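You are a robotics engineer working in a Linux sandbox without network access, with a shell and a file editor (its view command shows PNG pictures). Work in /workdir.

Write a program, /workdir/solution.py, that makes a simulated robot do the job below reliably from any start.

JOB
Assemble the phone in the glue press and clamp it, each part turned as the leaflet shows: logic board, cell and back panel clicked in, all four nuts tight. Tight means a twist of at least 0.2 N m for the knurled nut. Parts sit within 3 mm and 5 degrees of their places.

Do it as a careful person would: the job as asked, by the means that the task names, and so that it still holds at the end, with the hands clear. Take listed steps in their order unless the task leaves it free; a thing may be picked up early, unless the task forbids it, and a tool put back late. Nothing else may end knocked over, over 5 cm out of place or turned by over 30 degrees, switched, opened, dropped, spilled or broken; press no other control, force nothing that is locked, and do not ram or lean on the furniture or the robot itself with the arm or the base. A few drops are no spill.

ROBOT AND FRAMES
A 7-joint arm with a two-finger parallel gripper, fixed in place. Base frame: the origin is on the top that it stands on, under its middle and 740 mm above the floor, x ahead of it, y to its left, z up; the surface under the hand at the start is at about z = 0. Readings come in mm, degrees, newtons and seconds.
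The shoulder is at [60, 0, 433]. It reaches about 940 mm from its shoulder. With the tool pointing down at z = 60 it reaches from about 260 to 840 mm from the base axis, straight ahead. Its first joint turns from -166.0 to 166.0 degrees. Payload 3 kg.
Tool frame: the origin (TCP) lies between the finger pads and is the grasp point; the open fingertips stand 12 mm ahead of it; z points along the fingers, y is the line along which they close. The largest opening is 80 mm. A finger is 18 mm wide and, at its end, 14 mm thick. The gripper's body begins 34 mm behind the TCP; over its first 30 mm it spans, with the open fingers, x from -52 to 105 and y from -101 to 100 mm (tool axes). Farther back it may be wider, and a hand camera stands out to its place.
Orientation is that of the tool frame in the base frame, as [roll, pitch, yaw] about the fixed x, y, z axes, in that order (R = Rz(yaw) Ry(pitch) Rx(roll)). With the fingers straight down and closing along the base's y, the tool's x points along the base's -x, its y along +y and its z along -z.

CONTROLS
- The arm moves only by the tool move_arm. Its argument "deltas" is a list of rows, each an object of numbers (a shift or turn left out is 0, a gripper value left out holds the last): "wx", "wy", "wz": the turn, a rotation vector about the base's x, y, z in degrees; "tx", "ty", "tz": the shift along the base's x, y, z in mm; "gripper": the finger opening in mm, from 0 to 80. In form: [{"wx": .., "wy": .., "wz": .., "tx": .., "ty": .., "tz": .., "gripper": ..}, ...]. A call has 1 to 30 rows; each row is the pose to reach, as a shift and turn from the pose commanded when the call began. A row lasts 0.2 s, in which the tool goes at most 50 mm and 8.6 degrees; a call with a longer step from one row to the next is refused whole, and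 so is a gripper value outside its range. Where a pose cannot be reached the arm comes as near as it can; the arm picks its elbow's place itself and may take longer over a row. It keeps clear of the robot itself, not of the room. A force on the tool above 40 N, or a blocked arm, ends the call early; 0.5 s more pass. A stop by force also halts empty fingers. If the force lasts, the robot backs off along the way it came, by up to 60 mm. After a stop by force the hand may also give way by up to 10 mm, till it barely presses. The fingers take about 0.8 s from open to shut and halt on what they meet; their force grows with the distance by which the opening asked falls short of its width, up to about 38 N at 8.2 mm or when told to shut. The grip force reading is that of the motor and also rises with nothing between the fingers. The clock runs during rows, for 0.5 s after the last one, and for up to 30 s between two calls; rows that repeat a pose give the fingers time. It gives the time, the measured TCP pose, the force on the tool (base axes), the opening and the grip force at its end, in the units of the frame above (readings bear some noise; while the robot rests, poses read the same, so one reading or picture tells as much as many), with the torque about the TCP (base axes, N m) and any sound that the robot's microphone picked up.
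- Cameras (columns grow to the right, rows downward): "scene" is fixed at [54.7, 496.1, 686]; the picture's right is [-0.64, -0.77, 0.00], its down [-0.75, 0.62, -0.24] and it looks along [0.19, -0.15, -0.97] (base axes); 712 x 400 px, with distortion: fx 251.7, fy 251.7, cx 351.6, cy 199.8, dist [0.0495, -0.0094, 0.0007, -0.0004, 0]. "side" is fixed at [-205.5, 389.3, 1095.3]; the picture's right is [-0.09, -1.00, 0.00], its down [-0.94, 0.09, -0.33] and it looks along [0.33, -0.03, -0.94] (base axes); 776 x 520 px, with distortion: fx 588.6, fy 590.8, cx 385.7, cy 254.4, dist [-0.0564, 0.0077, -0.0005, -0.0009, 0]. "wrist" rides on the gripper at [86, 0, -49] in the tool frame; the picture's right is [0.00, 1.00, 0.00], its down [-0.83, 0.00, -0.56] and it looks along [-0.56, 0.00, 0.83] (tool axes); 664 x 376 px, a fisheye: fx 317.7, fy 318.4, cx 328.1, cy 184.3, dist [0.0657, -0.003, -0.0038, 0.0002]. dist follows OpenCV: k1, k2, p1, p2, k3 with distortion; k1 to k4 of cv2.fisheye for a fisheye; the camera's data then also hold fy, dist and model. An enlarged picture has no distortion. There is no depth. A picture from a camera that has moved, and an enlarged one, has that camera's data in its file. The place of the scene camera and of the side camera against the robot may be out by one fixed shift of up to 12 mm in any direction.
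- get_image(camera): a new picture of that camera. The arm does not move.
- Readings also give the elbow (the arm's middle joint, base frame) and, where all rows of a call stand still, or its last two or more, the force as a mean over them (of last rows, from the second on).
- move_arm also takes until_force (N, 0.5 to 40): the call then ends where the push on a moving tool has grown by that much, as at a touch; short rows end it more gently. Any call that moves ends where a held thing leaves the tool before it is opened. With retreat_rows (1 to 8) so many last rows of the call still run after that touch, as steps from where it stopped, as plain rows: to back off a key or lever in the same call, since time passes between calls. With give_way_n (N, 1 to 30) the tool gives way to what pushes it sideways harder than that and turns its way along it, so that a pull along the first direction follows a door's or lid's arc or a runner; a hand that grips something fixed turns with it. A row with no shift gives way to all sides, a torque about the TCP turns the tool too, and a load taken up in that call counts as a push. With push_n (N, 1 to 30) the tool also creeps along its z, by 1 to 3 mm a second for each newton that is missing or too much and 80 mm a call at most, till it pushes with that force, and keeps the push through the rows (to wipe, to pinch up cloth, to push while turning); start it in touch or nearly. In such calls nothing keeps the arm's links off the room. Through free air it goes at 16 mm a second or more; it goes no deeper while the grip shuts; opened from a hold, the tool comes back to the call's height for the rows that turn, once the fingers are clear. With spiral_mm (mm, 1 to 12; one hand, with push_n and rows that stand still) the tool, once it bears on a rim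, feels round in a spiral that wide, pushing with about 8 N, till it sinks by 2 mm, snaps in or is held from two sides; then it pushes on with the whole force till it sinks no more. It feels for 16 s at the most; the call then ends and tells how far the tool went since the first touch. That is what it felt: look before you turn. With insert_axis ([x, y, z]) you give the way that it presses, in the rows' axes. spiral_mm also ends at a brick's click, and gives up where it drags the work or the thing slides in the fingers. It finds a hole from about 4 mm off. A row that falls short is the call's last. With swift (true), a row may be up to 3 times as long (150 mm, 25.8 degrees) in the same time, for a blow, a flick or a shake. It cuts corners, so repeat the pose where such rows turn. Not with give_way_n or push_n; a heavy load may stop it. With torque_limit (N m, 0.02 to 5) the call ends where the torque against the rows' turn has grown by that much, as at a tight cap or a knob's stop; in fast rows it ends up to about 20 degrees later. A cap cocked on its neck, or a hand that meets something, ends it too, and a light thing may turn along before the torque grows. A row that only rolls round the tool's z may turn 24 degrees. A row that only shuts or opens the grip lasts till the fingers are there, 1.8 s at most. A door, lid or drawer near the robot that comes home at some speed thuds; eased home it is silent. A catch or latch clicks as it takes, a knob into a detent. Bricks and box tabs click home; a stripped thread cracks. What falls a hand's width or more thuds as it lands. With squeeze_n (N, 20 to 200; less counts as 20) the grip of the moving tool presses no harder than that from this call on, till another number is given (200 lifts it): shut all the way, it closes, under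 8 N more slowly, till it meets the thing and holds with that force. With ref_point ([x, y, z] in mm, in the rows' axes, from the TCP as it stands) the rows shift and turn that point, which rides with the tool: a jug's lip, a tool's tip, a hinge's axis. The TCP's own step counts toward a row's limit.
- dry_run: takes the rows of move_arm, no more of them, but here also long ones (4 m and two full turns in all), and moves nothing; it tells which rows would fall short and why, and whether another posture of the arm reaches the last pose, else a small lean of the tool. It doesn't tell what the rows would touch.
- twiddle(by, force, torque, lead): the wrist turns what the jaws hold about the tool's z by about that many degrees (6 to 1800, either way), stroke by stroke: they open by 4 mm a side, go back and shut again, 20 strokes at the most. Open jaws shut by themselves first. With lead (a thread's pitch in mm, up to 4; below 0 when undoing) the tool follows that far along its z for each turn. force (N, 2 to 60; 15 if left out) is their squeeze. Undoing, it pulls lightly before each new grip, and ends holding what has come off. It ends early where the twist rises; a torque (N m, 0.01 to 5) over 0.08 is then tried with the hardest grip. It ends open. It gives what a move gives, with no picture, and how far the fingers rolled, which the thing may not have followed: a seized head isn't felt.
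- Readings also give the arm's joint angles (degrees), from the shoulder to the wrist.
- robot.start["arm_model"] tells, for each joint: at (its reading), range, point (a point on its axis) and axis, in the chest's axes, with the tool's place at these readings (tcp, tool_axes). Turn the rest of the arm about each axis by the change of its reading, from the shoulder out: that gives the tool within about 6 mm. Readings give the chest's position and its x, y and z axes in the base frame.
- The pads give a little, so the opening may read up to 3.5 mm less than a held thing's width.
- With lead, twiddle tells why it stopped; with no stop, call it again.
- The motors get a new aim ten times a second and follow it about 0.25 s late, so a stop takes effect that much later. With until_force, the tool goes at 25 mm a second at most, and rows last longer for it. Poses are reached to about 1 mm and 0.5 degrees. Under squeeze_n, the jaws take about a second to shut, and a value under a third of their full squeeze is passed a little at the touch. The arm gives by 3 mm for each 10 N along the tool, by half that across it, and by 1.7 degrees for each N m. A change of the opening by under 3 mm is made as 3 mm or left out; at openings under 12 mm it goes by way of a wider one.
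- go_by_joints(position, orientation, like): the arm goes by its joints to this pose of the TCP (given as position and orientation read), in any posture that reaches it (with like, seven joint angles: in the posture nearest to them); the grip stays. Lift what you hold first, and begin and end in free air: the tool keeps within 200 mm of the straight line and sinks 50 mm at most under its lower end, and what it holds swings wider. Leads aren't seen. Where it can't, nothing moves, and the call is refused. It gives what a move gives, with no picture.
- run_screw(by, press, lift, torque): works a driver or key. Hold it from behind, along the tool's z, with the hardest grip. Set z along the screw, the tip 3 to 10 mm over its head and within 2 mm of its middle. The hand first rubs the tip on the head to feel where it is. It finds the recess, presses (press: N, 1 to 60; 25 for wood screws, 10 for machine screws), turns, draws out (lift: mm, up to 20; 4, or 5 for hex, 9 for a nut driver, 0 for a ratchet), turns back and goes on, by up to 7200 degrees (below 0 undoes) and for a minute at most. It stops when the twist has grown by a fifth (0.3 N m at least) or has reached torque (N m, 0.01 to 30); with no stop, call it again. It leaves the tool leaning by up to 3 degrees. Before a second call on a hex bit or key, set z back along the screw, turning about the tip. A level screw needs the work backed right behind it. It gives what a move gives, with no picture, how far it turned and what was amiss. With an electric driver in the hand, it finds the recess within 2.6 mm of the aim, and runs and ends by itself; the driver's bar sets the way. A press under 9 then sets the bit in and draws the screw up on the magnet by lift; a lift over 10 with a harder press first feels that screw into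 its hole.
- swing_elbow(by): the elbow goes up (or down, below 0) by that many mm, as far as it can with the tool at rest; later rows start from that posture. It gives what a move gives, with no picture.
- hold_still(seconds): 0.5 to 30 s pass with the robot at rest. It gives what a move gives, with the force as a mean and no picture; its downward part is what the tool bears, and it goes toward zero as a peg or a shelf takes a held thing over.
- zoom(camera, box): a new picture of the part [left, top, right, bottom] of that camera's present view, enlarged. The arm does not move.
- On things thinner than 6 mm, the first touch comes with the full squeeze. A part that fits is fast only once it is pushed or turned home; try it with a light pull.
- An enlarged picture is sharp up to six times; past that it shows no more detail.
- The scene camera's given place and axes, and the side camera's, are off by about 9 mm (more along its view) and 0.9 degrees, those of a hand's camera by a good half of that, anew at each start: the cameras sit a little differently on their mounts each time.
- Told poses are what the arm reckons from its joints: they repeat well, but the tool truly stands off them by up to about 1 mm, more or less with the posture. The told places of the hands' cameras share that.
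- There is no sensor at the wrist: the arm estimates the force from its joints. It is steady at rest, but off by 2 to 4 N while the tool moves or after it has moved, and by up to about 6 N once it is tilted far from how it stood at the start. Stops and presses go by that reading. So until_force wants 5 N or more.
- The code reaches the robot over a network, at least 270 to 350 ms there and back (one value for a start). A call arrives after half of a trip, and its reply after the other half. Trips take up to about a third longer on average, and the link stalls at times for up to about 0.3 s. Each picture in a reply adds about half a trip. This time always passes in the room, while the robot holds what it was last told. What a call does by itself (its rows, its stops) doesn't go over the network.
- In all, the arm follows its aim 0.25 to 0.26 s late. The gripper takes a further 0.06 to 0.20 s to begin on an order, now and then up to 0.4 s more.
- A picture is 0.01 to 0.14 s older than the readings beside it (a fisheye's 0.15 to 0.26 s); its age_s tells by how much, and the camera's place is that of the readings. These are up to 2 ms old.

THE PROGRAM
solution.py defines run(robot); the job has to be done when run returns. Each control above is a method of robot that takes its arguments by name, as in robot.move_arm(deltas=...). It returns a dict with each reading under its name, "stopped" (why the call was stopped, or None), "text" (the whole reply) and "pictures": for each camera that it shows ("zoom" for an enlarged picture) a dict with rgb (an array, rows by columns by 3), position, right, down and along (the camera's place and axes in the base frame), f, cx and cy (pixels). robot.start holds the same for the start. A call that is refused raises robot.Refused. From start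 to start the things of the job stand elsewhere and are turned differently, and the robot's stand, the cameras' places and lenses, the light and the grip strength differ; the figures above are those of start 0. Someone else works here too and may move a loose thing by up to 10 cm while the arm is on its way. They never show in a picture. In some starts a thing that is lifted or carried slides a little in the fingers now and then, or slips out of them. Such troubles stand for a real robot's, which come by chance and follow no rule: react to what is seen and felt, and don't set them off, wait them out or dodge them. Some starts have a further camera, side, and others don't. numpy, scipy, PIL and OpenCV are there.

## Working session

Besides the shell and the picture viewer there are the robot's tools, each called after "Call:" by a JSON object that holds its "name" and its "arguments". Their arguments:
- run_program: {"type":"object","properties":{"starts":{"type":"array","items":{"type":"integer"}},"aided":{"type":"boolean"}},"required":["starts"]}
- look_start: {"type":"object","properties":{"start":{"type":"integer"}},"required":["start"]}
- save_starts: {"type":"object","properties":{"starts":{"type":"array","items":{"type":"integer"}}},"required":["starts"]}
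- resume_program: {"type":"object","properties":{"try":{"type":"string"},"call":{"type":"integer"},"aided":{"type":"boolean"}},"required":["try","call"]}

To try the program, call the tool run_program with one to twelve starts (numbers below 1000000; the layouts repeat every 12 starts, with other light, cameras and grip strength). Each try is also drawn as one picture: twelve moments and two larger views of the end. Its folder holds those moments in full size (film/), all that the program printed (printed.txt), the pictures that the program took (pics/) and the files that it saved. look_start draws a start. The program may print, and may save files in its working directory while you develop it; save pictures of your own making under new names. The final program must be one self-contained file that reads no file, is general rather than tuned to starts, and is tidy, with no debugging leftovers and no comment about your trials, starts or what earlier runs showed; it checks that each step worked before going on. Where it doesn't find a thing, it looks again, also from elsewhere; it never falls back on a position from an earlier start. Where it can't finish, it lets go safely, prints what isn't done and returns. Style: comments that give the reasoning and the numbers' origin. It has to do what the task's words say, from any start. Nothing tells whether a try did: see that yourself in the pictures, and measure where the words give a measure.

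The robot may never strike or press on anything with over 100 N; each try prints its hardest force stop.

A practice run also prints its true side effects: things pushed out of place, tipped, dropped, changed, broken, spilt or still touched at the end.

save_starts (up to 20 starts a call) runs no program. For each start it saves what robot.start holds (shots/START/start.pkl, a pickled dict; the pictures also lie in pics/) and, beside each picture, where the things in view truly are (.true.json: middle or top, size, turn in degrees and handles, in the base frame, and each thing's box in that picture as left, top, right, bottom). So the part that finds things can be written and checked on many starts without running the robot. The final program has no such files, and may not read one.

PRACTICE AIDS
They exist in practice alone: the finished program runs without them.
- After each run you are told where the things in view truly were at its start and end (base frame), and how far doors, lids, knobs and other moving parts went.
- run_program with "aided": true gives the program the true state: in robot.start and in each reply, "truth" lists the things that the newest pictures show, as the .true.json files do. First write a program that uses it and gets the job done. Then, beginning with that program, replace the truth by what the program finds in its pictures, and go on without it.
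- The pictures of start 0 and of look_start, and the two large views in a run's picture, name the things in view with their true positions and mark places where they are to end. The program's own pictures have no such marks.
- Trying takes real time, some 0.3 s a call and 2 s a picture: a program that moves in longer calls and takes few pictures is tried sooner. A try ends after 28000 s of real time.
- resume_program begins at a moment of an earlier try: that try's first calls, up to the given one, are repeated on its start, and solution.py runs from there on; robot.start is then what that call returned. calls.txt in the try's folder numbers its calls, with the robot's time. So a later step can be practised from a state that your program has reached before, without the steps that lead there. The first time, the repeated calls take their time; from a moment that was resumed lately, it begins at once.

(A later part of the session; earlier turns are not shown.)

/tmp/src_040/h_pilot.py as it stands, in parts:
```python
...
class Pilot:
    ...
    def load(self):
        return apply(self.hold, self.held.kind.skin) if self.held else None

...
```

```bash
cd /workdir && sed -n 449,520p runs/039_start92/log.txt | cut -c1-330; grep REFUSED runs/039_start93/log.txt; grep -l REFUSED runs/*/log.txt | xargs grep -c REFUSED
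```

```text
 760   1418 way_to_take -> cost 7.8 lean 16 drop 0.0 q [ -65   57    0   93    2   46 -177] w 25.75 [ -0.  -1.  23. 180.  16.  20.] 
 760   1418 way_to_take -> cost 7.9 lean 16 drop 0.0 q [ -48   58    0   91    1   47 -179] w 25.75 [  0.  -1.  23. 180.  16.  40.] 
 760   1418 take nut
 760   1418  way_to_take -> cost 7.8 lean 16 drop 0.0 q [ -65   57    0   93    2   46 -177] w 25.75 [ -0.  -1.  23. 180.  16.  20.] 
 763   1426  measure -> True [763] [ 319.16 -542.88    0.7    -0.08    0.12  -89.82] sup[0.76, 0.77, 0.76]/22 sure 0.77  
 765   1429  measure -> True [763, 765] [ 319.09 -542.98    0.85   -0.02   -0.01  -89.82] sup[0.85, 0.85, 0.91]/3 sure 0.85  
 770   1437  settle -> False [0.35 0.01 0.14] [-0.18 -0.09 -0.08] 
 772   1441  grasp -> gap 24.10 25.75 33.00 
 772   1441 put
 772   1441  way_to_put -> cost 6.8 lean 16 drop 0.0 q [ -25   32  -18  162 -119   -4  -83] 
 773   1444  !REFUSED go_by_joints it found no way there; nothing [-44.5, 20.3, -7.8, 144.5, -47.0, 25.8, -127.6] [  16.   27.  -29.  158. -133.  -21.  -39.] [229.  16. 125.]
 774   1446  !REFUSED go_by_joints it found no way there; nothing [-32.1, 9.8, -11.9, 161.1, -79.1, 16.0, -97.1] [  16.   27.  -29.  158. -133.  -21.  -39.] [229.  16. 125.]
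 775   1448  !REFUSED go_by_joints it found no way there; nothing [-29.3, 1.9, -10.4, 171.8, -96.1, 9.9, -83.3] [  16.   27.  -29.  158. -133.  -21.  -39.] [229.  16. 125.]
 775   1448  !REFUSED go_by_joints it found no way there; nothing [-29.3, 1.9, -10.4, 171.8, -96.1, 9.9, -83.3] [  33.   14.  -54.  161. -132.  -16.  -37.] [279. -26. 165.]
 775   1448  !REFUSED go_by_joints it found no way there; nothing [-29.3, 1.9, -10.4, 171.8, -96.1, 9.9, -83.3] [  16.    8.  -34.  165. -155.  -10.  -13.] [236. -21. 165.]
 775   1448  !REFUSED go_by_joints it found no way there; nothing [-29.3, 1.9, -10.4, 171.8, -96.1, 9.9, -83.3] [  22.   20.  -33.  158. -146.  -25.  -24.] [229.  16. 160.]
 775   1448  !REFUSED go_by_joints it found no way there; nothing [-29.3, 1.9, -10.4, 171.8, -96.1, 9.9, -83.3] [  23.   18.  -33.  157. -150.  -26.  -19.] [229.  16. 170.]
 775   1448  !REFUSED go_by_joints it found no way there; nothing [-29.3, 1.9, -10.4, 171.8, -96.1, 9.9, -83.3] [   5.    4.  -25.  167. -153.   -9.  -16.] [240. -14. 170.]
 775   1448  !REFUSED go_by_joints it found no way there; nothing [-29.3, 1.9, -10.4, 171.8, -96.1, 9.9, -83.3] [  13.   12.  -28.  159. -146.  -19.  -23.] [260.  10. 170.]
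 775   1448  !REFUSED go_by_joints it found no way there; nothing [-29.3, 1.9, -10.4, 171.8, -96.1, 9.9, -83.3] [  10.    9.  -27.  159. -150.  -13.  -16.] [285. -18. 170.]
 776   1454  !REFUSED go_by_joints it found no way there; nothing [-47.5, 4.5, 6.7, 163.9, -52.9, 19.0, -134.0] [-131.   22.   61.  172.  -76.   32. -153.] [ 184. -152.  125.]
 777   1456  !REFUSED go_by_joints it found no way there; nothing [-48.9, -2.6, 5.6, 170.3, -38.4, 24.8, -155.0] [-131.   22.   61.  172.  -76.   32. -153.] [ 184. -152.  125.]
 778   1457  !REFUSED go_by_joints it found no way there; nothing [-47.9, -5.5, 5.6, 171.0, -34.7, 26.4, -157.9] [-131.   22.   61.  172.  -76.   32. -153.] [ 184. -152.  125.]
 779   1459  !REFUSED go_by_joints it found no way there; nothing [-46.7, -8.4, 5.3, 171.5, -31.3, 28.4, -160.8] [-131.   22.   61.  172.  -76.   32. -153.] [ 184. -152.  125.]
 780   1460  !REFUSED go_by_joints it found no way there; nothing [-45.6, -11.1, 4.9, 171.8, -28.6, 30.6, -163.1] [-131.   22.   61.  172.  -76.   32. -153.] [ 184. -152.  125.]
 780   1460  !REFUSED go_by_joints it found no way there; nothing [-45.6, -11.1, 4.9, 171.8, -28.6, 30.6, -163.1] [  -4.   30.  -37.  166. -110.  -13.  -91.] [184. -62. 100.]
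 781   1462  !REFUSED go_by_joints it found no way there; nothing [-44.4, -13.7, 4.3, 171.9, -26.3, 32.8, -165.1] [  -4.   30.  -37.  166. -110.  -13.  -91.] [184. -62. 100.]
 782   1464  !REFUSED go_by_joints it found no way there; nothing [-43.3, -16.2, 3.8, 171.9, -24.4, 35.2, -166.8] [  -4.   30.  -37.  166. -110.  -13.  -91.] [184. -62. 100.]
 783   1466  !REFUSED go_by_joints it found no way there; nothing [-42.4, -18.7, 3.4, 172.0, -22.9, 37.5, -168.2] [  -4.   30.  -37.  166. -110.  -13.  -91.] [184. -62. 100.]
 784   1467  !REFUSED go_by_joints it found no way there; nothing [-39.8, -21.0, 0.8, 171.8, -22.8, 40.2, -168.6] [  -4.   30.  -37.  166. -110.  -13.  -91.] [184. -62. 100.]
 784   1467 ! put raised Trouble('no free route was found')
 785   1469 put
 785   1469  way_to_put -> cost 10.8 lean 16 drop 0.0 q [ -25   32  -18  162 -119   -4  -83] 
 785   1469  !REFUSED go_by_joints it found no way there; nothing [-39.8, -20.9, 0.8, 171.8, -22.8, 40.1, -168.6] [  16.   27.  -29.  158. -133.  -21.  -39.] [229.  16. 125.]
 786   1470  !REFUSED go_by_joints it found no way there; nothing [-37.6, -23.2, -1.4, 171.5, -22.8, 42.7, -168.8] [  16.   27.  -29.  158. -133.  -21.  -39.] [229.  16. 125.]
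 787   1472  !REFUSED go_by_joints it found no way there; nothing [-35.3, -25.5, -3.6, 171.1, -23.0, 45.5, -169.0] [  16.   27.  -29.  158. -133.  -21.  -39.] [229.  16. 125.]
 788   1473  !REFUSED go_by_joints it found no way there; nothing [-34.8, -27.7, -3.8, 170.8, -22.2, 48.0, -169.9] [  16.   27.  -29.  158. -133.  -21.  -39.] [229.  16. 125.]
 789   1475  !REFUSED go_by_joints it found no way there; nothing [-34.3, -29.6, -4.0, 170.4, -21.6, 50.4, -170.5] [  16.   27.  -29.  158. -133.  -21.  -39.] [229.  16. 125.]
 789   1475  !REFUSED go_by_joints it found no way there; nothing [-34.3, -29.6, -4.0, 170.4, -21.6, 50.4, -170.5] [  22.   20.  -33.  158. -146.  -25.  -24.] [229.  16. 160.]
 790   1477  !REFUSED go_by_joints it found no way there; nothing [-33.9, -31.5, -4.1, 169.9, -21.0, 52.6, -171.2] [  22.   20.  -33.  158. -146.  -25.  -24.] [229.  16. 160.]
 791   1478  !REFUSED go_by_joints it found no way there; nothing [-33.6, -33.3, -4.2, 169.3, -20.5, 55.0, -171.8] [  22.   20.  -33.  158. -146.  -25.  -24.] [229.  16. 160.]
 792   1481  ! go_by_joints the held thing left the tool; the commanded pose is now the measured one ['heard: thud'] [ 313.  -186.8  315.2] [-0.9 -2.8 -0.2] gap 0.00
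 792   1481 ! put raised Trouble('it has slipped out of the fingers')
 793   1482 seek nut [ 316.16 -198.48  295.57]
 797   1486  locate -> [795, 797] [ 315. -195.   12.] [ 297. -175.   -6.] t128 merit -0.00 TRUE [ 687 -441   13] t90 y165 
 801   1494  leads [799, 801]
 801   1494   locate -> [799, 801] [ 238. -138.   16.] [ 243. -158.   29.] t48 merit 0.01 TRUE [ 687 -441   13] t90 y165 
 801   1494   locate -> [799, 801] [ 215. -138.   16.] [ 213. -152.   27.] t33 merit 0.00 TRUE [ 687 -441   13] t90 y165 
 801   1494  leads -> [] [10s]
 805   1508  leads [803, 805]
 805   1508   locate -> [803, 805] [ 471. -244.   16.] [ 462. -240.   30.] t66 merit 0.05 TRUE [ 687 -441   13] t90 y165 
 805   1508   locate -> [803, 805] [210. -66.  16.] [214. -73.  29.] t125 merit 0.01 TRUE [ 687 -441   13] t90 y165 
 805   1508  leads -> [] [11s]
 809   1524  leads [807, 809]
 809   1524   locate -> [807, 809] [ 515. -235.   16.] [ 494. -227.   15.] t90 merit 0.00 TRUE [ 687 -441   13] t90 y165 
 809   1524   locate -> [807, 809] [ 467. -245.   16.] [ 468. -247.   33.] t111 merit 0.05 TRUE [ 687 -441   13] t90 y165 
 809   1524   locate -> [807, 809] [500. -63.  16.] [490. -68.  31.] t112 merit 0.00 TRUE [ 687 -441   13] t90 y165 
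 809   1524   locate -> [807, 809] [ 494. -105.   16.] [482. -94.  35.] t158 merit 0.00 TRUE [ 687 -441   13] t90 y165 
 809   1524   locate -> [807, 809] [ 482. -290.   16.] [ 465. -288.   33.] t91 merit 0.10 TRUE [ 687 -441   13] t90 y165 
 809   1524   locate -> [807, 809] [ 497. -274.   16.] [ 479. -261.   25.] t100 merit 0.00 TRUE [ 687 -441   13] t90 y165 
 809   1524   locate -> [807, 809] [ 478. -226.   16.] [ 463. -239.   18.] t93 merit 0.01 TRUE [ 687 -441   13] t90 y165 
 809   1524   locate -> [807, 809] [483. -48.  16.] [477. -58.  34.] t153 merit 0.00 TRUE [ 687 -441   13] t90 y165 
 809   1524  leads -> [[465.0, -288.0, 33.0]] [24s]
 813   1553  locate -> [811, 813] [ 465. -288.   33.] [ 465. -286.   50.] t93 merit 0.03 TRUE [ 687 -441   13] t90 y165 
 834   1589  leads [816, 818, 820, 822, 824, 826, 828, 830, 832, 834]
 834   1589   locate -> [816, 818, 820, 822, 824, 826, 828, 830, 832, 834] [507. -40.  16.] [510. -39.  12.] t68 merit 0.00 TRUE [ 687 -441   13] t90 y165 
 834   1589   locate -> [816, 818, 820, 822, 824, 826, 828, 830, 832, 834] [ 488. -285.   16.] [ 468. -275.   26.] t99 merit 0.03 TRUE [ 687 -441   13] t90 y165 
 834   1589   locate -> [816, 818, 820, 822, 824, 826, 828, 830, 832, 834] [ 487. -214.   16.] [ 482. -233.   32.] t114 merit 0.00 TRUE [ 687 -441   13] t90 y165 
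 834   1589   locate -> [816, 818, 820, 822, 824, 826, 828, 830, 832, 834] [ 489. -308.   16.] [ 466. -294.   18.] t80 merit 0.01 TRUE [ 687 -441   13] t90 y165 
 834   1589   locate -> [816, 818, 820, 822, 824, 826, 828, 830, 832, 834] [ 486. -238.   16.] [ 468. -252.   22.] t99 merit 0.02 TRUE [ 687 -441   13] t90 y165 
 834   1589   locate -> [816, 818, 820, 822, 824, 826, 828, 830, 832, 834] [ 508. -322.   16.] [ 490. -311.   11.] t112 merit 0.00 TRUE [ 687 -441   13] t90 y165 
 834   1589   locate -> [816, 818, 820, 822, 824, 826, 828, 830, 832, 834] [490. -86.  16.] [470. -97.  20.] t64 merit 0.00 TRUE [ 687 -441   13] t90 y165 
 375    866  !REFUSED go_by_joints it found no way there; nothing [-49.7, 26.3, 10.3, 152.1, 29.3, 3.1, -69.6] [ -56.   30.   14.  144.  138.   27. -181.] [ 385. -231.   79.]
 376    868  !REFUSED go_by_joints it found no way there; nothing [-49.0, 24.1, 9.5, 152.9, 28.9, 4.5, -69.0] [ -56.   30.   14.  144.  138.   27. -181.] [ 385. -231.   79.]
runs/022_start5/log.txt:50
runs/022_start8/log.txt:30
runs/025_start8/log.txt:1
runs/026_start13/log.txt:1
runs/026_start22/log.txt:7
runs/026_start4/log.txt:1
runs/026_start8/log.txt:30
runs/028_start44/log.txt:10
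runs/028_start47/log.txt:1
runs/029_start44/log.txt:1
runs/030_start48/log.txt:1
runs/030_start49/log.txt:1
runs/030_start51/log.txt:1
runs/030_start56/log.txt:25
runs/030_start58/log.txt:2
runs/030_start59/log.txt:1
runs/033_start65/log.txt:1
runs/033_start68/log.txt:45
runs/033_start69/log.txt:2
runs/039_start92/log.txt:34
runs/039_start93/log.txt:2
```

View /workdir/runs/040_start102/film.png

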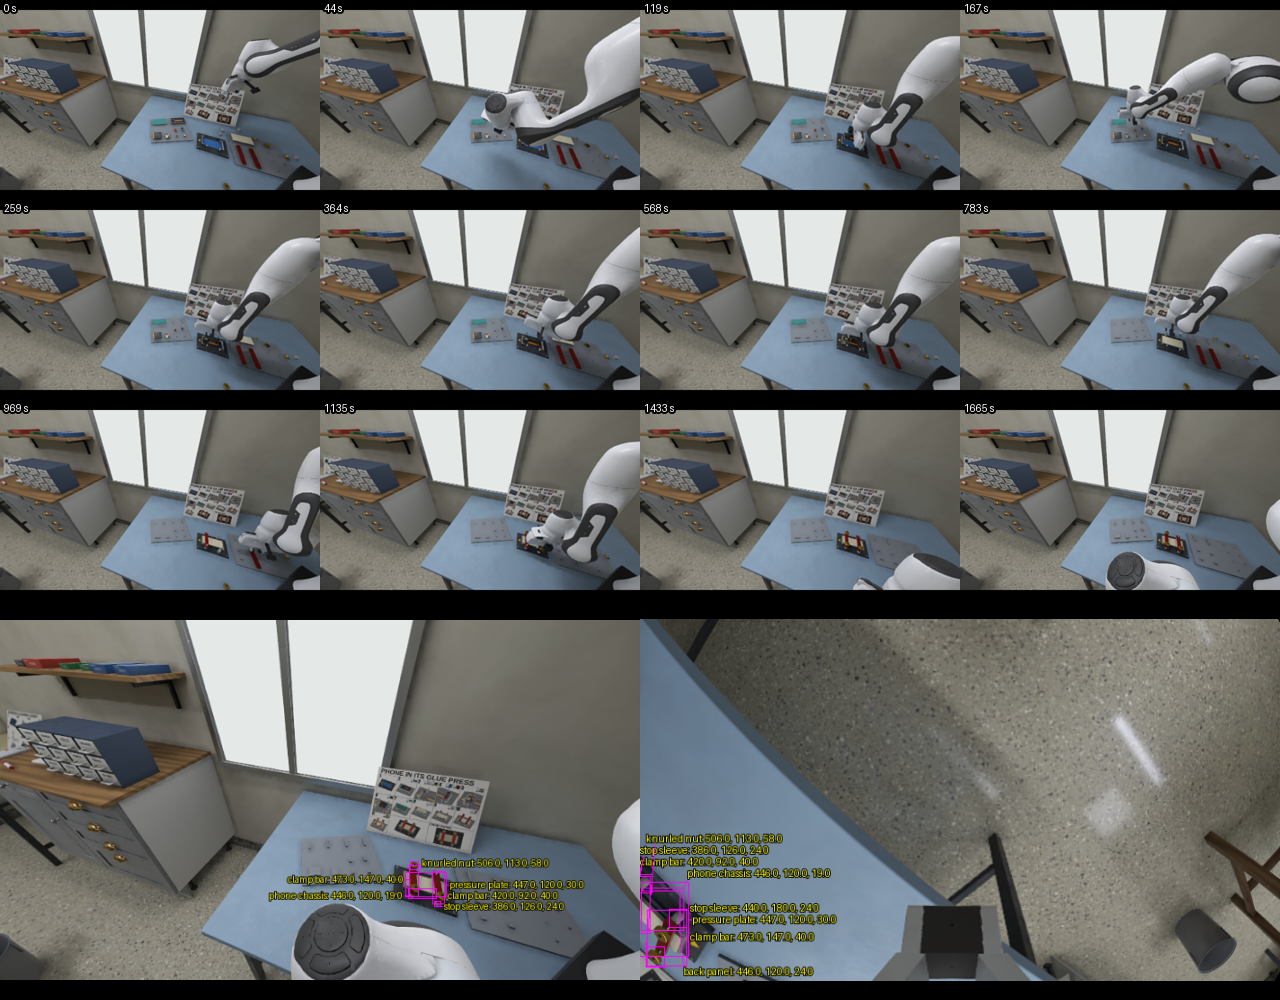

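```bash
cd /workdir && awk '$1>=590 && $1<=700' runs/040_start102/calls.txt | awk '{printf "%s %s %s | ", $1,$2,$4} END {print ""}'; ls runs/040_start102/pics | tail -3; ls runs/040_start102/film
```

```text
590 1136.2 move_arm | 591 1137.7 move_arm | 592 1139.3 move_arm | 593 1139.7 zoom | 594 1144.8 move_arm | 595 1147.5 go_by_joints | 596 1150.0 go_by_joints | 597 1150.4 zoom | 598 1153.3 go_by_joints | 599 1153.7 zoom | 600 1156.9 move_arm | 601 1159.4 move_arm | 602 1161.0 move_arm | 603 1162.5 move_arm | 604 1164.9 move_arm | 605 1171.1 go_by_joints | 606 1171.5 zoom | 607 1173.2 go_by_joints | 608 1173.5 zoom | 609 1174.6 zoom | 610 1176.5 move_arm | 611 1177.9 move_arm | 612 1180.0 move_arm | 613 1181.2 move_arm | 614 1182.7 move_arm | 615 1184.3 move_arm | 616 1184.7 zoom | 617 1187.4 move_arm | 618 1193.0 go_by_joints | 619 1193.4 zoom | 620 1195.9 go_by_joints | 621 1196.3 zoom | 622 1199.2 move_arm | 623 1201.6 move_arm | 624 1203.3 move_arm | 625 1204.8 move_arm | 626 1207.0 move_arm | 627 1213.6 go_by_joints | 628 1214.9 move_arm | 629 1216.3 go_by_joints | 630 1216.6 zoom | 631 1218.3 go_by_joints | 632 1218.6 zoom | 633 1225.0 go_by_joints | 634 1225.4 zoom | 635 1228.0 go_by_joints | 636 1228.3 zoom | 637 1238.0 go_by_joints | 638 1238.4 zoom | 639 1240.3 go_by_joints | 640 1240.7 zoom | 641 1248.3 go_by_joints | 642 1248.7 zoom | 643 1251.4 go_by_joints | 644 1251.8 zoom | 645 1269.4 go_by_joints | 646 1269.8 zoom | 647 1271.8 go_by_joints | 648 1272.2 zoom | 649 1275.4 go_by_joints | 650 1275.7 zoom | 651 1278.5 go_by_joints | 652 1278.9 zoom | 653 1281.2 go_by_joints | 654 1281.6 zoom | 655 1286.9 go_by_joints | 656 1287.2 zoom | 657 1289.7 go_by_joints | 658 1290.1 zoom | 659 1292.7 go_by_joints | 660 1293.1 zoom | 661 1295.2 go_by_joints | 662 1295.5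 zoom | 663 1297.9 go_by_joints | 664 1298.2 zoom | 665 1330.6 go_by_joints | 666 1335.0 go_by_joints | 667 1335.4 zoom | 668 1337.5 go_by_joints | 669 1337.8 zoom | 670 1339.6 go_by_joints | 671 1340.0 zoom | 672 1342.2 go_by_joints | 673 1342.6 zoom | 674 1345.2 go_by_joints | 675 1345.5 zoom | 676 1348.0 go_by_joints | 677 1348.6 zoom | 678 1351.1 go_by_joints | 679 1351.4 zoom | 680 1354.7 go_by_joints | 681 1355.1 zoom | 682 1357.3 go_by_joints | 683 1357.7 zoom | 684 1359.3 go_by_joints | 685 1359.7 zoom | 686 1362.1 go_by_joints | 687 1362.5 zoom | 688 1365.6 go_by_joints | 689 1366.0 zoom | 690 1368.6 go_by_joints | 691 1369.0 zoom | 692 1370.7 go_by_joints | 693 1371.1 zoom | 694 1374.5 go_by_joints | 695 1374.9 zoom | 696 1379.6 go_by_joints | 697 1379.9 zoom | 698 1382.5 go_by_joints | 699 1382.8 zoom | 700 1385.0 go_by_joints | 
862_zoom.png
864_zoom.json
864_zoom.png
00_0s.png
01_44s.png
02_119s.png
03_167s.png
04_259s.png
05_364s.png
06_568s.png
07_783s.png
08_969s.png
09_1135s.png
10_1433s.png
11_1665s.png
```

```bash
cd /workdir && for r in 033_start68 030_start56 029_start44 028_start44; do echo "=== $r"; n=$(grep -n "== done bar" runs/$r/log.txt | tail -1 | cut -d: -f1); tail -n +$n runs/$r/log.txt | grep "way_to_put\|way_to_turn\|take nut\|release\|raised\|set_aside\|REFUSED\|== done" | cut -c1-200 | sed 's/!REFUSED go_by_joints it found no way there; nothing/REF/' | awk '/REF/{c++; last=$0; next} {if(c){print "   REFx" c, last; c=0}; print}' | head -48; done
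```

```text
=== 033_start68
 698   1350 == done bar in its place real 1555 cpu 225
 698   1350 take nut
 708   1374  way_to_put -> cost 1.8 lean 16 drop 0.0 q [-19  24  -5 162 -86  12  23] 
 721   1393  release [ -0.12  -0.09   0.2    0.1   -0.09 110.06]
 724   1396 == done nut in its place real 1596 cpu 235
 724   1396 take nut
 734   1420  way_to_put -> cost 2.3 lean 16 drop 0.0 q [ -52   25   -6  165  -96   11 -141] 
 745   1436  release [ 0.11  0.2  -0.3  -0.09  0.01 69.95]
 748   1439 == done nut in its place real 1630 cpu 241
 748   1439 take nut
 760   1468  way_to_put -> cost 6.9 lean 16 drop 0.0 q [ -24   32  -18  162 -119   -5  -83] 
   REFx15  764   1476  REF [-28.5, 0.9, -7.4, 172.1, -79.8, 15.6, -99.6] [  45.   19.  -69.  162. -125.  -18.  -48.] [279. -48. 166.]
 774   1496  release [ 0.98  1.76  0.48  0.23 -0.21 30.1 ]
 777   1500 == done nut in its place real 1684 cpu 255
 777   1500 take nut
 788   1524  way_to_put -> cost 1.9 lean 8 drop 0.0 q [-30  25  -1 168   1  -6  -2] 
 805   1546  release [-0.13  0.23  0.02  0.27 -0.2  40.23]
 808   1550 == done nut in its place real 1724 cpu 261
 808   1550  way_to_turn -> cost 5.0 lean 24 drop 0.0 q [-11  26  -4 161 -97  22  16] 23 
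 888   1766 == done nut tight real 1874 cpu 263
 888   1766  way_to_turn -> cost 7.7 lean 28 drop 0.0 q [-44  26  -3 165 -73  22  20] 13 
 996   1989 == done nut tight real 2015 cpu 264
 996   1989  way_to_turn -> cost 15.8 lean 44 drop 0.0 q [-13  29  -1 164 -39  32  11] 7 
1212   2347 == done nut tight real 2224 cpu 266
1212   2347  way_to_turn -> cost 3.9 lean 4 drop 0.0 q [-23  31  -3 170   6 -20 -77] 23 
1281   2529 == done nut tight real 2375 cpu 267
1281   2529  way_to_turn -> cost 5.0 lean 24 drop 0.0 q [-11  26  -4 161 -97  22  16] 23 
1297   2561 == done nut tight real 2403 cpu 269
1297   2561  way_to_turn -> cost 7.7 lean 28 drop 0.0 q [-44  26  -3 165 -73  22  20] 13 
1325   2611 == done nut tight real 2450 cpu 270
1325   2611  way_to_turn -> cost 15.8 lean 44 drop 0.0 q [-13  29  -1 164 -39  32  11] 7 
1341   2637 == done nut tight real 2472 cpu 271
1341   2637  way_to_turn -> cost 3.9 lean 4 drop 0.0 q [-23  31  -3 170   6 -20 -77] 23 
1374   2708 == done nut tight real 2546 cpu 273
=== 030_start56
2132   4325 == done bar in its place real 6399 cpu 961
2132   4325 take nut
2147   4356  way_to_put -> cost 1.8 lean 16 drop 0.0 q [-12  24   5 162  84  12 -23] 
2149   4362 ! put raised Trouble('SLIP')
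2155   4367 take nut
2168   4397  way_to_put -> cost 1.9 lean 16 drop 0.0 q [-19  24  -4 162 -85  13  22] 
2185   4422  release [ -0.04  -0.32   0.23   0.12   0.08 110.14]
2188   4425 == done nut in its place real 6471 cpu 978
2188   4425 take nut
2198   4448  way_to_put -> cost 2.3 lean 16 drop 0.0 q [ -52   25   -6  165  -95   11 -141] 
2201   4456 ! put raised Trouble('SLIP')
2215   4493 take nut
2225   4520  way_to_put -> cost 2.3 lean 16 drop 0.0 q [ -52   25   -6  165  -94   11 -143] 
2242   4545  release [ 0.34  0.2  -0.26  0.05 -0.08 90.06]
2245   4548 == done nut in its place real 6561 cpu 1006
2245   4548 take nut
2255   4572  way_to_put -> NONE 
2255   4572 set_aside
2257   4581  ! tip_over raised Trouble('SLIP')
2257   4581 ! set_aside raised Trouble('SLIP')
2263   4588 take nut
2273   4616  way_to_put -> NONE 
2273   4616 set_aside
2273   4616  way_to_put -> cost 1.7 lean 16 drop 0.0 q [ -52   45    0  122    5   29 -176] 
2277   4628  release [-0.  0. -0. -0.  0. -0.]
2281   4635 take nut
2291   4657  way_to_put -> NONE 
2291   4657 set_aside
2291   4657  way_to_put -> cost 1.7 lean 16 drop 0.0 q [-54  47   0 137   0 -21   0] 
2295   4669  release [-0.  0.  0. -0.  0.  0.]
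2299   4676 take nut
2311   4702  way_to_put -> cost 6.6 lean 16 drop 0.0 q [ -24   32  -18  162 -119   -4  -82] 
   REFx10 2313   4707  REF [-31.0, 6.6, -14.4, 170.5, -77.6, 4.6, -80.2] [  27.    8.  -57.  165. -144.  -10.  -10.] [254. -62. 170.]
2323   4728  release [ 0.6   0.3   0.06  0.06 -0.14 90.02]
2326   4731 == done nut in its place real 6685 cpu 1040
2326   4731 take nut
2339   4757  way_to_put -> NONE 
2339   4757 set_aside
2341   4764  ! tip_over raised Trouble('SLIP')
2341   4764 ! set_aside raised Trouble('SLIP')
2355   4792 take nut
2365   4820  ! grasp raised Trouble('the fingers met something beside it')
2365   4820 ! take raised Trouble('the fingers met something beside it')
2371   4830 take nut
2381   4857  ! grasp raised Trouble('the fingers met something beside it')
2381   4857 ! take raised Trouble('the fingers met something beside it')
2387   4869 take nut
2394   4893 ! take raised Trouble('it had to be dragged clear')
=== 029_start44
=== 028_start44
 578   1056 == done bar in its place real 1512 cpu 176
 578   1056 take nut
 590   1083  way_to_put -> cost 1.9 lean 16 drop 0.0 q [-12  24   5 162  84  12 -22] 
 607   1108  release [  0.58  -0.55   0.26   0.26   0.21 179.94]
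 610   1111 == done nut in its place real 1590 cpu 183
 610   1111 take nut
 622   1135  way_to_put -> cost 3.0 lean 16 drop 0.0 q [ -52   25   -6  165  -96   11 -141] 
 626   1140  way_to_put -> cost 2.2 lean 16 drop 0.0 q [ -51   25   -6  165  -95   11 -141] 
 641   1159  release [ 0.07 -0.05  0.36  0.12  0.08 90.09]
 644   1162 == done nut in its place real 1659 cpu 189
 644   1162 take nut
 654   1191  way_to_put -> NONE 
 654   1191 set_aside
 654   1191  way_to_put -> cost 1.7 lean 16 drop 0.0 q [ -48   58    0   90    1   48 -178] 
 658   1202  release [-0. -0.  0. -0.  0.  0.]
 662   1208 take nut
 672   1234  way_to_put -> cost 6.3 lean 16 drop 0.0 q [ -23   32  -19  162 -117   -5  -84] 
   REFx10  674   1240  REF [-28.8, 5.2, -12.2, 170.5, -85.2, 8.2, -68.3] [  42.    9.  -65.  165. -150.   -9.    3.] [251. -55. 171.]
 692   1268  release [ 0.03 -0.25 -0.35  0.03 -0.   80.05]
 695   1271 == done nut in its place real 1809 cpu 220
 695   1271 take nut
 706   1298  way_to_put -> cost 1.9 lean 8 drop 0.0 q [-31  25   0 168   0  -5  -2] 
 723   1320  release [-0.57 -0.33  0.97  0.26 -0.08 70.21]
 726   1322 == done nut in its place real 1879 cpu 229
 726   1322  way_to_turn -> cost 5.0 lean 24 drop 0.0 q [-10  26  -4 161 -96  22  16] 23 
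 826   1571 == done nut tight real 2242 cpu 230
 826   1571  way_to_turn -> cost 7.9 lean 30 drop 0.0 q [-42  26  -3 164 -68  24  18] 13 
 982   1878 == done nut tight real 2758 cpu 232
 982   1878  way_to_turn -> NONE 0 
 983   1880 ! tighten raised Trouble('the hand has no room there')
 985   1882  way_to_turn -> NONE 0 
 986   1884 ! tighten raised Trouble('the hand has no room there')
 988   1886  way_to_turn -> NONE 0 
 989   1888 ! tighten raised Trouble('the hand has no room there')
 991   1890  way_to_turn -> NONE 0 
 992   1892 ! tighten raised Trouble('the hand has no room there')
 994   1894  way_to_turn -> NONE 0 
 995   1895 ! tighten raised Trouble('the hand has no room there')
 997   1898  way_to_turn -> NONE 0 
 998   1899 ! tighten raised Trouble('the hand has no room there')
1000   1902  way_to_turn -> NONE 0 
1001   1903 ! tighten raised Trouble('the hand has no room there')
1003   1906  way_to_turn -> NONE 0 
1004   1907 ! tighten raised Trouble('the hand has no room there')
1006   1909  way_to_turn -> NONE 0 
1007   1911 ! tighten raised Trouble('the hand has no room there')
1009   1913  way_to_turn -> NONE 0 
1010   1915 ! tighten raised Trouble('the hand has no room there')tail: invalid number of lines: ‘+’
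```

```bash
cd /workdir; ls dev; cat dev/resume.txt
```

```text
build.py
cal.pkl
drop.py
dsum.py
ends.py
hook.py
lib.py
lib2.py
m1.py
m2.py
m3.py
m4.py
m5.py
m6.py
m7.py
meas.py
mont.py
names.py
ortho.py
p1.py
p2.py
p3.py
press.pkl
resume.txt
s1.py
seg.py
sub.py
sum.py
t1.py
t10.py
t11.py
t12.py
t13.py
t14.py
t15.py
t16.py
t17.py
t18.py
t19.py
t2.py
t20.py
t21.py
t22.py
t23.py
t24.py
t25.py
t26.py
t27.py
t28.py
t29.py
t3.py
t31.py
t32.py
t33.py
t34.py
t35.py
t4.py
t5.py
t6.py
t7.py
t8.py
t9.py
tq.py
x.py
x1.py
x2.py
x3.py
x4.py
x5.py
x6.py
x7.py
xlib.py
033_start68 1374
```

```bash
cd /workdir && ls runs/040_start102/pics | sed -n '/^6[0-4]/p' | tr '\n' ' '; cat runs/040_start102/pics/$(ls runs/040_start102/pics | grep json | grep '^62' | head -1); python3 - <<'E'
import json,glob,numpy as np
for f in sorted(glob.glob('runs/040_start102/pics/*.json')):
    n=int(f.split('/')[-1].split('_')[0])
    if 590<=n<=645:
        j=json.load(open(f))
        p=np.array(j['position']); R=np.array([j['right'],j['down'],j['along']])
        d=np.array([(332-j['cx'])/j['f'],(332-j['cy'])/j['f'],1])@R
        print(n,p.round(),(p+d*(10-p[2])/d[2]).round())
E
grep -h "left the tool" runs/03[39]*/log.txt | cut -c1-200; cat dev/xlib.py | head -60; cat dev/lib2.py
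```

```text
606_zoom.json 606_zoom.png 609_zoom.json 609_zoom.png 610_zoom.json 610_zoom.png 617_zoom.json 617_zoom.png 620_zoom.json 620_zoom.png 622_zoom.json 622_zoom.png 629_zoom.json 629_zoom.png 631_zoom.json 631_zoom.png 632_zoom.json 632_zoom.png 648_zoom.json 648_zoom.png {"position": [273.5, 268.3, 161.0], "right": [-0.5719, -0.8203, 0.0029], "down": [-0.6778, 0.4744, 0.5617], "along": [-0.4622, 0.3193, -0.8273], "f": 1218.2, "cx": -36.1, "cy": 1042.4, "age_s": 0.181}594 [506.   6. 118.] [379. 136.  10.]
597 [ 300. -258.  158.] [ 279. -203.   10.]
599 [ 210. -259.  132.] [ 287. -207.   10.]
606 [470. 100. 172.] [512. 116.  10.]
609 [470. 190. 147.] [549.   8.  10.]
610 [470. 190. 147.] [485.  71.  10.]
617 [470. 190. 148.] [525.  66.  10.]
620 [274. 268. 161.] [242. 241.  10.]
622 [318. 190. 136.] [251. 240.  10.]
629 [432. 119. 207.] [403. 117.  10.]
631 [457.  76. 147.] [297. 192.  10.]
632 [457.  76. 147.] [384. 154.  10.]
  45    112  ! move_arm stopped in row 5: the held thing left the tool; the commanded pose is now the measured one  [ 652.5 -316.6   65.1] [-0.8  0.6  0.8] gap 1.50
 345    671  ! go_by_joints the held thing left the tool; the commanded pose is now the measured one  [ 453.5 -232.2   82.8] [0.9 1.5 1. ] gap 0.00
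 366    706  ! move_arm stopped in row 6: the held thing left the tool; the commanded pose is now the measured one  [ 509.3 -222.1   85.6] [ 0.5  0.7 -0.6] gap 19.40
 481    895  ! go_by_joints the held thing left the tool; the commanded pose is now the measured one  [ 416.4 -119.9   92.2] [ 1.4 -0.3  1. ] gap 0.00
  45    115  ! move_arm stopped in row 7: the held thing left the tool; the commanded pose is now the measured one  [721.8 245.2  81.8] [-0.4 -0.6 -0.5] gap 0.00
 620   1157  ! move_arm stopped in row 8: the held thing left the tool; the commanded pose is now the measured one  [ 111.3 -245.2   88.2] [-0.8 -1.5  0.3] gap 0.00
 635   1172  ! go_by_joints the held thing left the tool; the commanded pose is now the measured one  [ 421.4 -689.    90.4] [2.3 0.4 1.8] gap 0.00
 557   1086  ! go_by_joints the held thing left the tool; the commanded pose is now the measured one  [ 394.7 -114.4  102.1] [0.1 1.6 0.9] gap 0.00
 544    993  ! go_by_joints the held thing left the tool; the commanded pose is now the measured one  [401.8 -49.2  80.3] [-1.4  1.4  0.8] gap 0.00
 561   1027  ! move_arm stopped in row 7: the held thing left the tool; the commanded pose is now the measured one  [347.1 -46.1  82.3] [-2.   2.3  0.1] gap 0.00
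 668   1217  ! move_arm stopped in row 8: the held thing left the tool; the commanded pose is now the measured one  [ 344.8 -332.1   87.1] [-0.7 -0.2  0. ] gap 0.00
 242    520   ! move_arm stopped in row 2: the held thing left the tool; the commanded pose is now the measured one  [231.2 385.7  49.6] [ 1.1 -0.2  2. ] gap 56.00
 317    679  ! go_by_joints the held thing left the tool; the commanded pose is now the measured one  [361.5 108.8 113.2] [-0.7 -0.8 -0.6] gap 0.00
 792   1481  ! go_by_joints the held thing left the tool; the commanded pose is now the measured one ['heard: thud'] [ 313.  -186.8  315.2] [-0.9 -2.8 -0.2] gap 0.00
  48    118  ! go_by_joints the held thing left the tool; the commanded pose is now the measured one  [ 450.3 -230.6   82.2] [-0.4  0.   0. ] gap 0.00
 260    635  ! go_by_joints the held thing left the tool; the commanded pose is now the measured one  [486.2 136.8  85.8] [ 3.  -0.7  2.5] gap 0.00
import numpy as np, cv2, pickle, time
from scipy.spatial.transform import Rotation as Rot
np.set_printoptions(precision=2,suppress=True,linewidth=150)
def Rz(a): return Rot.from_euler('z',a,degrees=True).as_matrix()
def Ry(a): return Rot.from_euler('y',a,degrees=True).as_matrix()
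def Rx(a): return Rot.from_euler('x',a,degrees=True).as_matrix()
def down(yaw,pitch=0):
    # tool x (camera side) points along yaw
    return Rz(yaw)@np.diag([1.,-1,-1])@Ry(pitch)
class A:
    def __init__(s,robot):
        s.r=robot; s.take(robot.start); s.cp=s.p.copy(); s.cR=s.R.copy(); s.n=0; s.log=[]
    def take(s,r):
        s.last=r
        if 'position' in r:
            s.p=np.array(r['position'],float); s.R=Rot.from_euler('xyz',r['orientation'],degrees=True).as_matrix(); s.q=np.array(r['joint angles'])
    def go(s,p,R=None,g=None,step=45,hold=0,**kw):
        p=np.array(p,float); R=s.cR if R is None else R
        while True:
            d=p-s.cp; w=Rot.from_matrix(R@s.cR.T).as_rotvec(degrees=True)
            n=max(1,int(np.ceil(max(np.linalg.norm(d)/step,np.linalg.norm(w)/8))))
            m=min(n,28)
            rows=[dict(zip(('tx','ty','tz','wx','wy','wz'),map(float,np.r_[d,w]*k/n))) for k in range(1,m+1)]
            if g is not None:
                for r in rows: r['gripper']=g
            rows+=[rows[-1]]*hold
            r=s.r.move_arm(deltas=rows,**kw); s.take(r)
            s.cp=s.cp+d*m/n; s.cR=Rot.from_rotvec(w*m/n,degrees=True).as_matrix()@s.cR
            if r['stopped']:
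                print('STOP',r['stopped']); s.cp=s.p.copy(); s.cR=s.R.copy(); return r
            if m==n: return r
    def err(s): return s.p-s.cp, Rot.from_matrix(s.R@s.cR.T).as_rotvec(degrees=True)
    def shot(s,name,box=None,cam='wrist'):
        r=s.r.get_image(camera=cam) if box is None else s.r.zoom(camera=cam,box=[int(b) for b in box])
        p=dict(r['pictures'][cam if box is None else 'zoom']); p['tp']=s.p.copy(); p['tR']=s.R.copy(); p['truth']=r.get('truth'); p['q']=s.q
        cv2.imwrite(name+'.png',p['rgb'][:,:,::-1]); pickle.dump(p,open(name+'.pkl','wb')); return p
    def view(s,target,yaw,dist,pitch=0):
        R=down(yaw,pitch); c=np.array([86,0,-49.])+dist*np.array([-.5622,0,.827])
        return s.go(np.array(target)-R@c,R)
    def zshot(s,name,z=2,c=(328,184)):
        return s.shot(name,[c[0]-332/z,c[1]-188/z,c[0]+332/z,c[1]+188/z])
exec(open('/workdir/dev/lib.py').read())
KN={k.name:k for k in KINDS}
def load_view(d,no):
    d=d if d.startswith('/') else '/workdir/runs/'+d
    x=pickle.load(open(f'{d}/views/{no}.pkl','rb')); v=View.__new__(View); v.__dict__.update(x); v._tones={}; v.hand=Shape(); v.hand.solids=x['solids']; v.hand.boxes=x['boxes']
    v.rgb=cv2.imread(f'{d}/views/{no}.png')[:,:,::-1].copy(); return v
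def state_room(d,n):
    st=pickle.load(open(f'/workdir/runs/{d}/state{n}.pkl','rb')); room=Room(load(f"/workdir/shots/{int(d.split('start')[1])%12}/start.pkl"))
    room.press=st['press']; room.trays.__dict__.update(st.get('trays',{})); room.beyond.__dict__.update(st['beyond'])
    for n,p,i in st['things']:
        t=Thing(KN[n],p); t.seat=None if i is None else STEPS[i][1]; room.things.append(t)
    return room
def show(d,nos,w=440):
    ims=[cv2.resize(load_view(d,n).rgb[:,:,::-1],(w,w),interpolation=cv2.INTER_AREA) if isinstance(n,int) else cv2.resize(n,(w,w),interpolation=cv2.INTER_AREA) for n in nos]
    for im,n in zip(ims,nos):
        if isinstance(n,int): cv2.putText(im,str(n),(5,20),0,.6,(0,255,255),1)
    c=min(len(ims),max(1,1400//w)); ims+=[ims[0]*0]*(-len(ims)%c)
    cv2.imwrite('/workdir/v/a.png',np.vstack([np.hstack(ims[i:i+c]) for i in range(0,len(ims),c)]))
import re
def drops(run):
    """(dir, view number, kind, centre, tilt, yaw) of each drop"""
    out=[]
    for d in sorted(glob.glob(f'/workdir/runs/{run}*')):
        for l in open(d+'/log.txt'):
            m=re.search(r'## DROPPED (.*) from \[(.*?)\] press.*TRUE \[(.*?)\] t (\d+) y (\S+) (\d+)',l)
            if m: out.append((d.split('/')[-1],int(m[6]),KN[m[1]],np.array(eval(m[3])),int(m[4]),float(m[5]),np.array(m[2].split(),float)))
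    return out
def crop(v,p,mm,w=220,im=None):
    uv=v.project(np.array(p,float)); r=mm/2*v.scale(np.array(p,float))
    M=np.array([[w/2/r,0,w/2-uv[0]*w/2/r],[0,w/2/r,w/2-uv[1]*w/2/r]])
    return cv2.warpAffine(v.rgb[:,:,::-1].copy() if im is None else im,M,(w,w),flags=cv2.INTER_AREA)
def sheet(ims,labels,c=6):
    for im,t in zip(ims,labels): cv2.putText(im,t,(3,14),0,.45,(0,255,255),1)
    ims=ims+[ims[0]*0]*(-len(ims)%c); cv2.imwrite('/workdir/v/a.png',np.vstack([np.hstack(ims[i:i+c]) for i in range(0,len(ims),c)]))
def viewnos(d): return sorted(int(f.split('/')[-1][:-4]) for f in glob.glob(f'/workdir/runs/{d}/views/*.pkl'))
def statenos(d): return sorted(int(f.split('state')[-1][:-4]) for f in glob.glob(f'/workdir/runs/{d}/state*.pkl'))
def close_cases(run):
    """pairs of close views taken of (supposed) strays: dir, nos, kind, aim point, truth or None"""
    out=[]
    for d in sorted(glob.glob(f'/workdir/runs/{run}*')):
        dd=d.split('/')[-1]; V=viewnos(dd); kind=None; pend=None
        for l in open(d+'/log.txt'):
            b=l[12:].strip()
            if not l[:4].strip().isdigit(): continue
            n=int(l[:4])
            m=re.match(r'(take|seek|## DROPPED) (%s)'%'|'.join(KN),b)
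            if m: kind=KN[m[2]]
            nos=None
            m=re.match(r'measure -> (\w+) \[(\d+), (\d+)\].*TRUE',b)
            if m: nos=[int(m[2]),int(m[3])]
            if b.startswith('!! WRONG') or b.startswith('!! SEEK'): nos=[x for x in V if x>n][:2]
            if not nos or len(nos)<2: continue
            vs=[pickle.load(open(f'{d}/views/{x}.pkl','rb')) for x in nos]
            rays=[(v['camera'][:3,3],unit(v['camera'][:3,:3]@np.r_[(v['size']/2-v['centre'])/v['f'],1])) for v in vs]
            A=sum(np.eye(3)-np.outer(r,r) for e,r in rays)
            if np.linalg.eigvalsh(A)[0]<.01: continue
            p=np.linalg.solve(A,sum((np.eye(3)-np.outer(r,r))@e for e,r in rays))
            if norm(p-rays[0][0])>230 or abs(p[2]-20)>60: continue
            T=sorted((x for x in vs[-1]['truth'] if x['name']==TN[kind.name]),key=lambda x:norm(x['centre']-p))
            T=T[0] if T and norm(T[0]['centre']-p)<12+kind.radius/3 else None
            out.append((dd,nos,kind,p,T))
    return out
```

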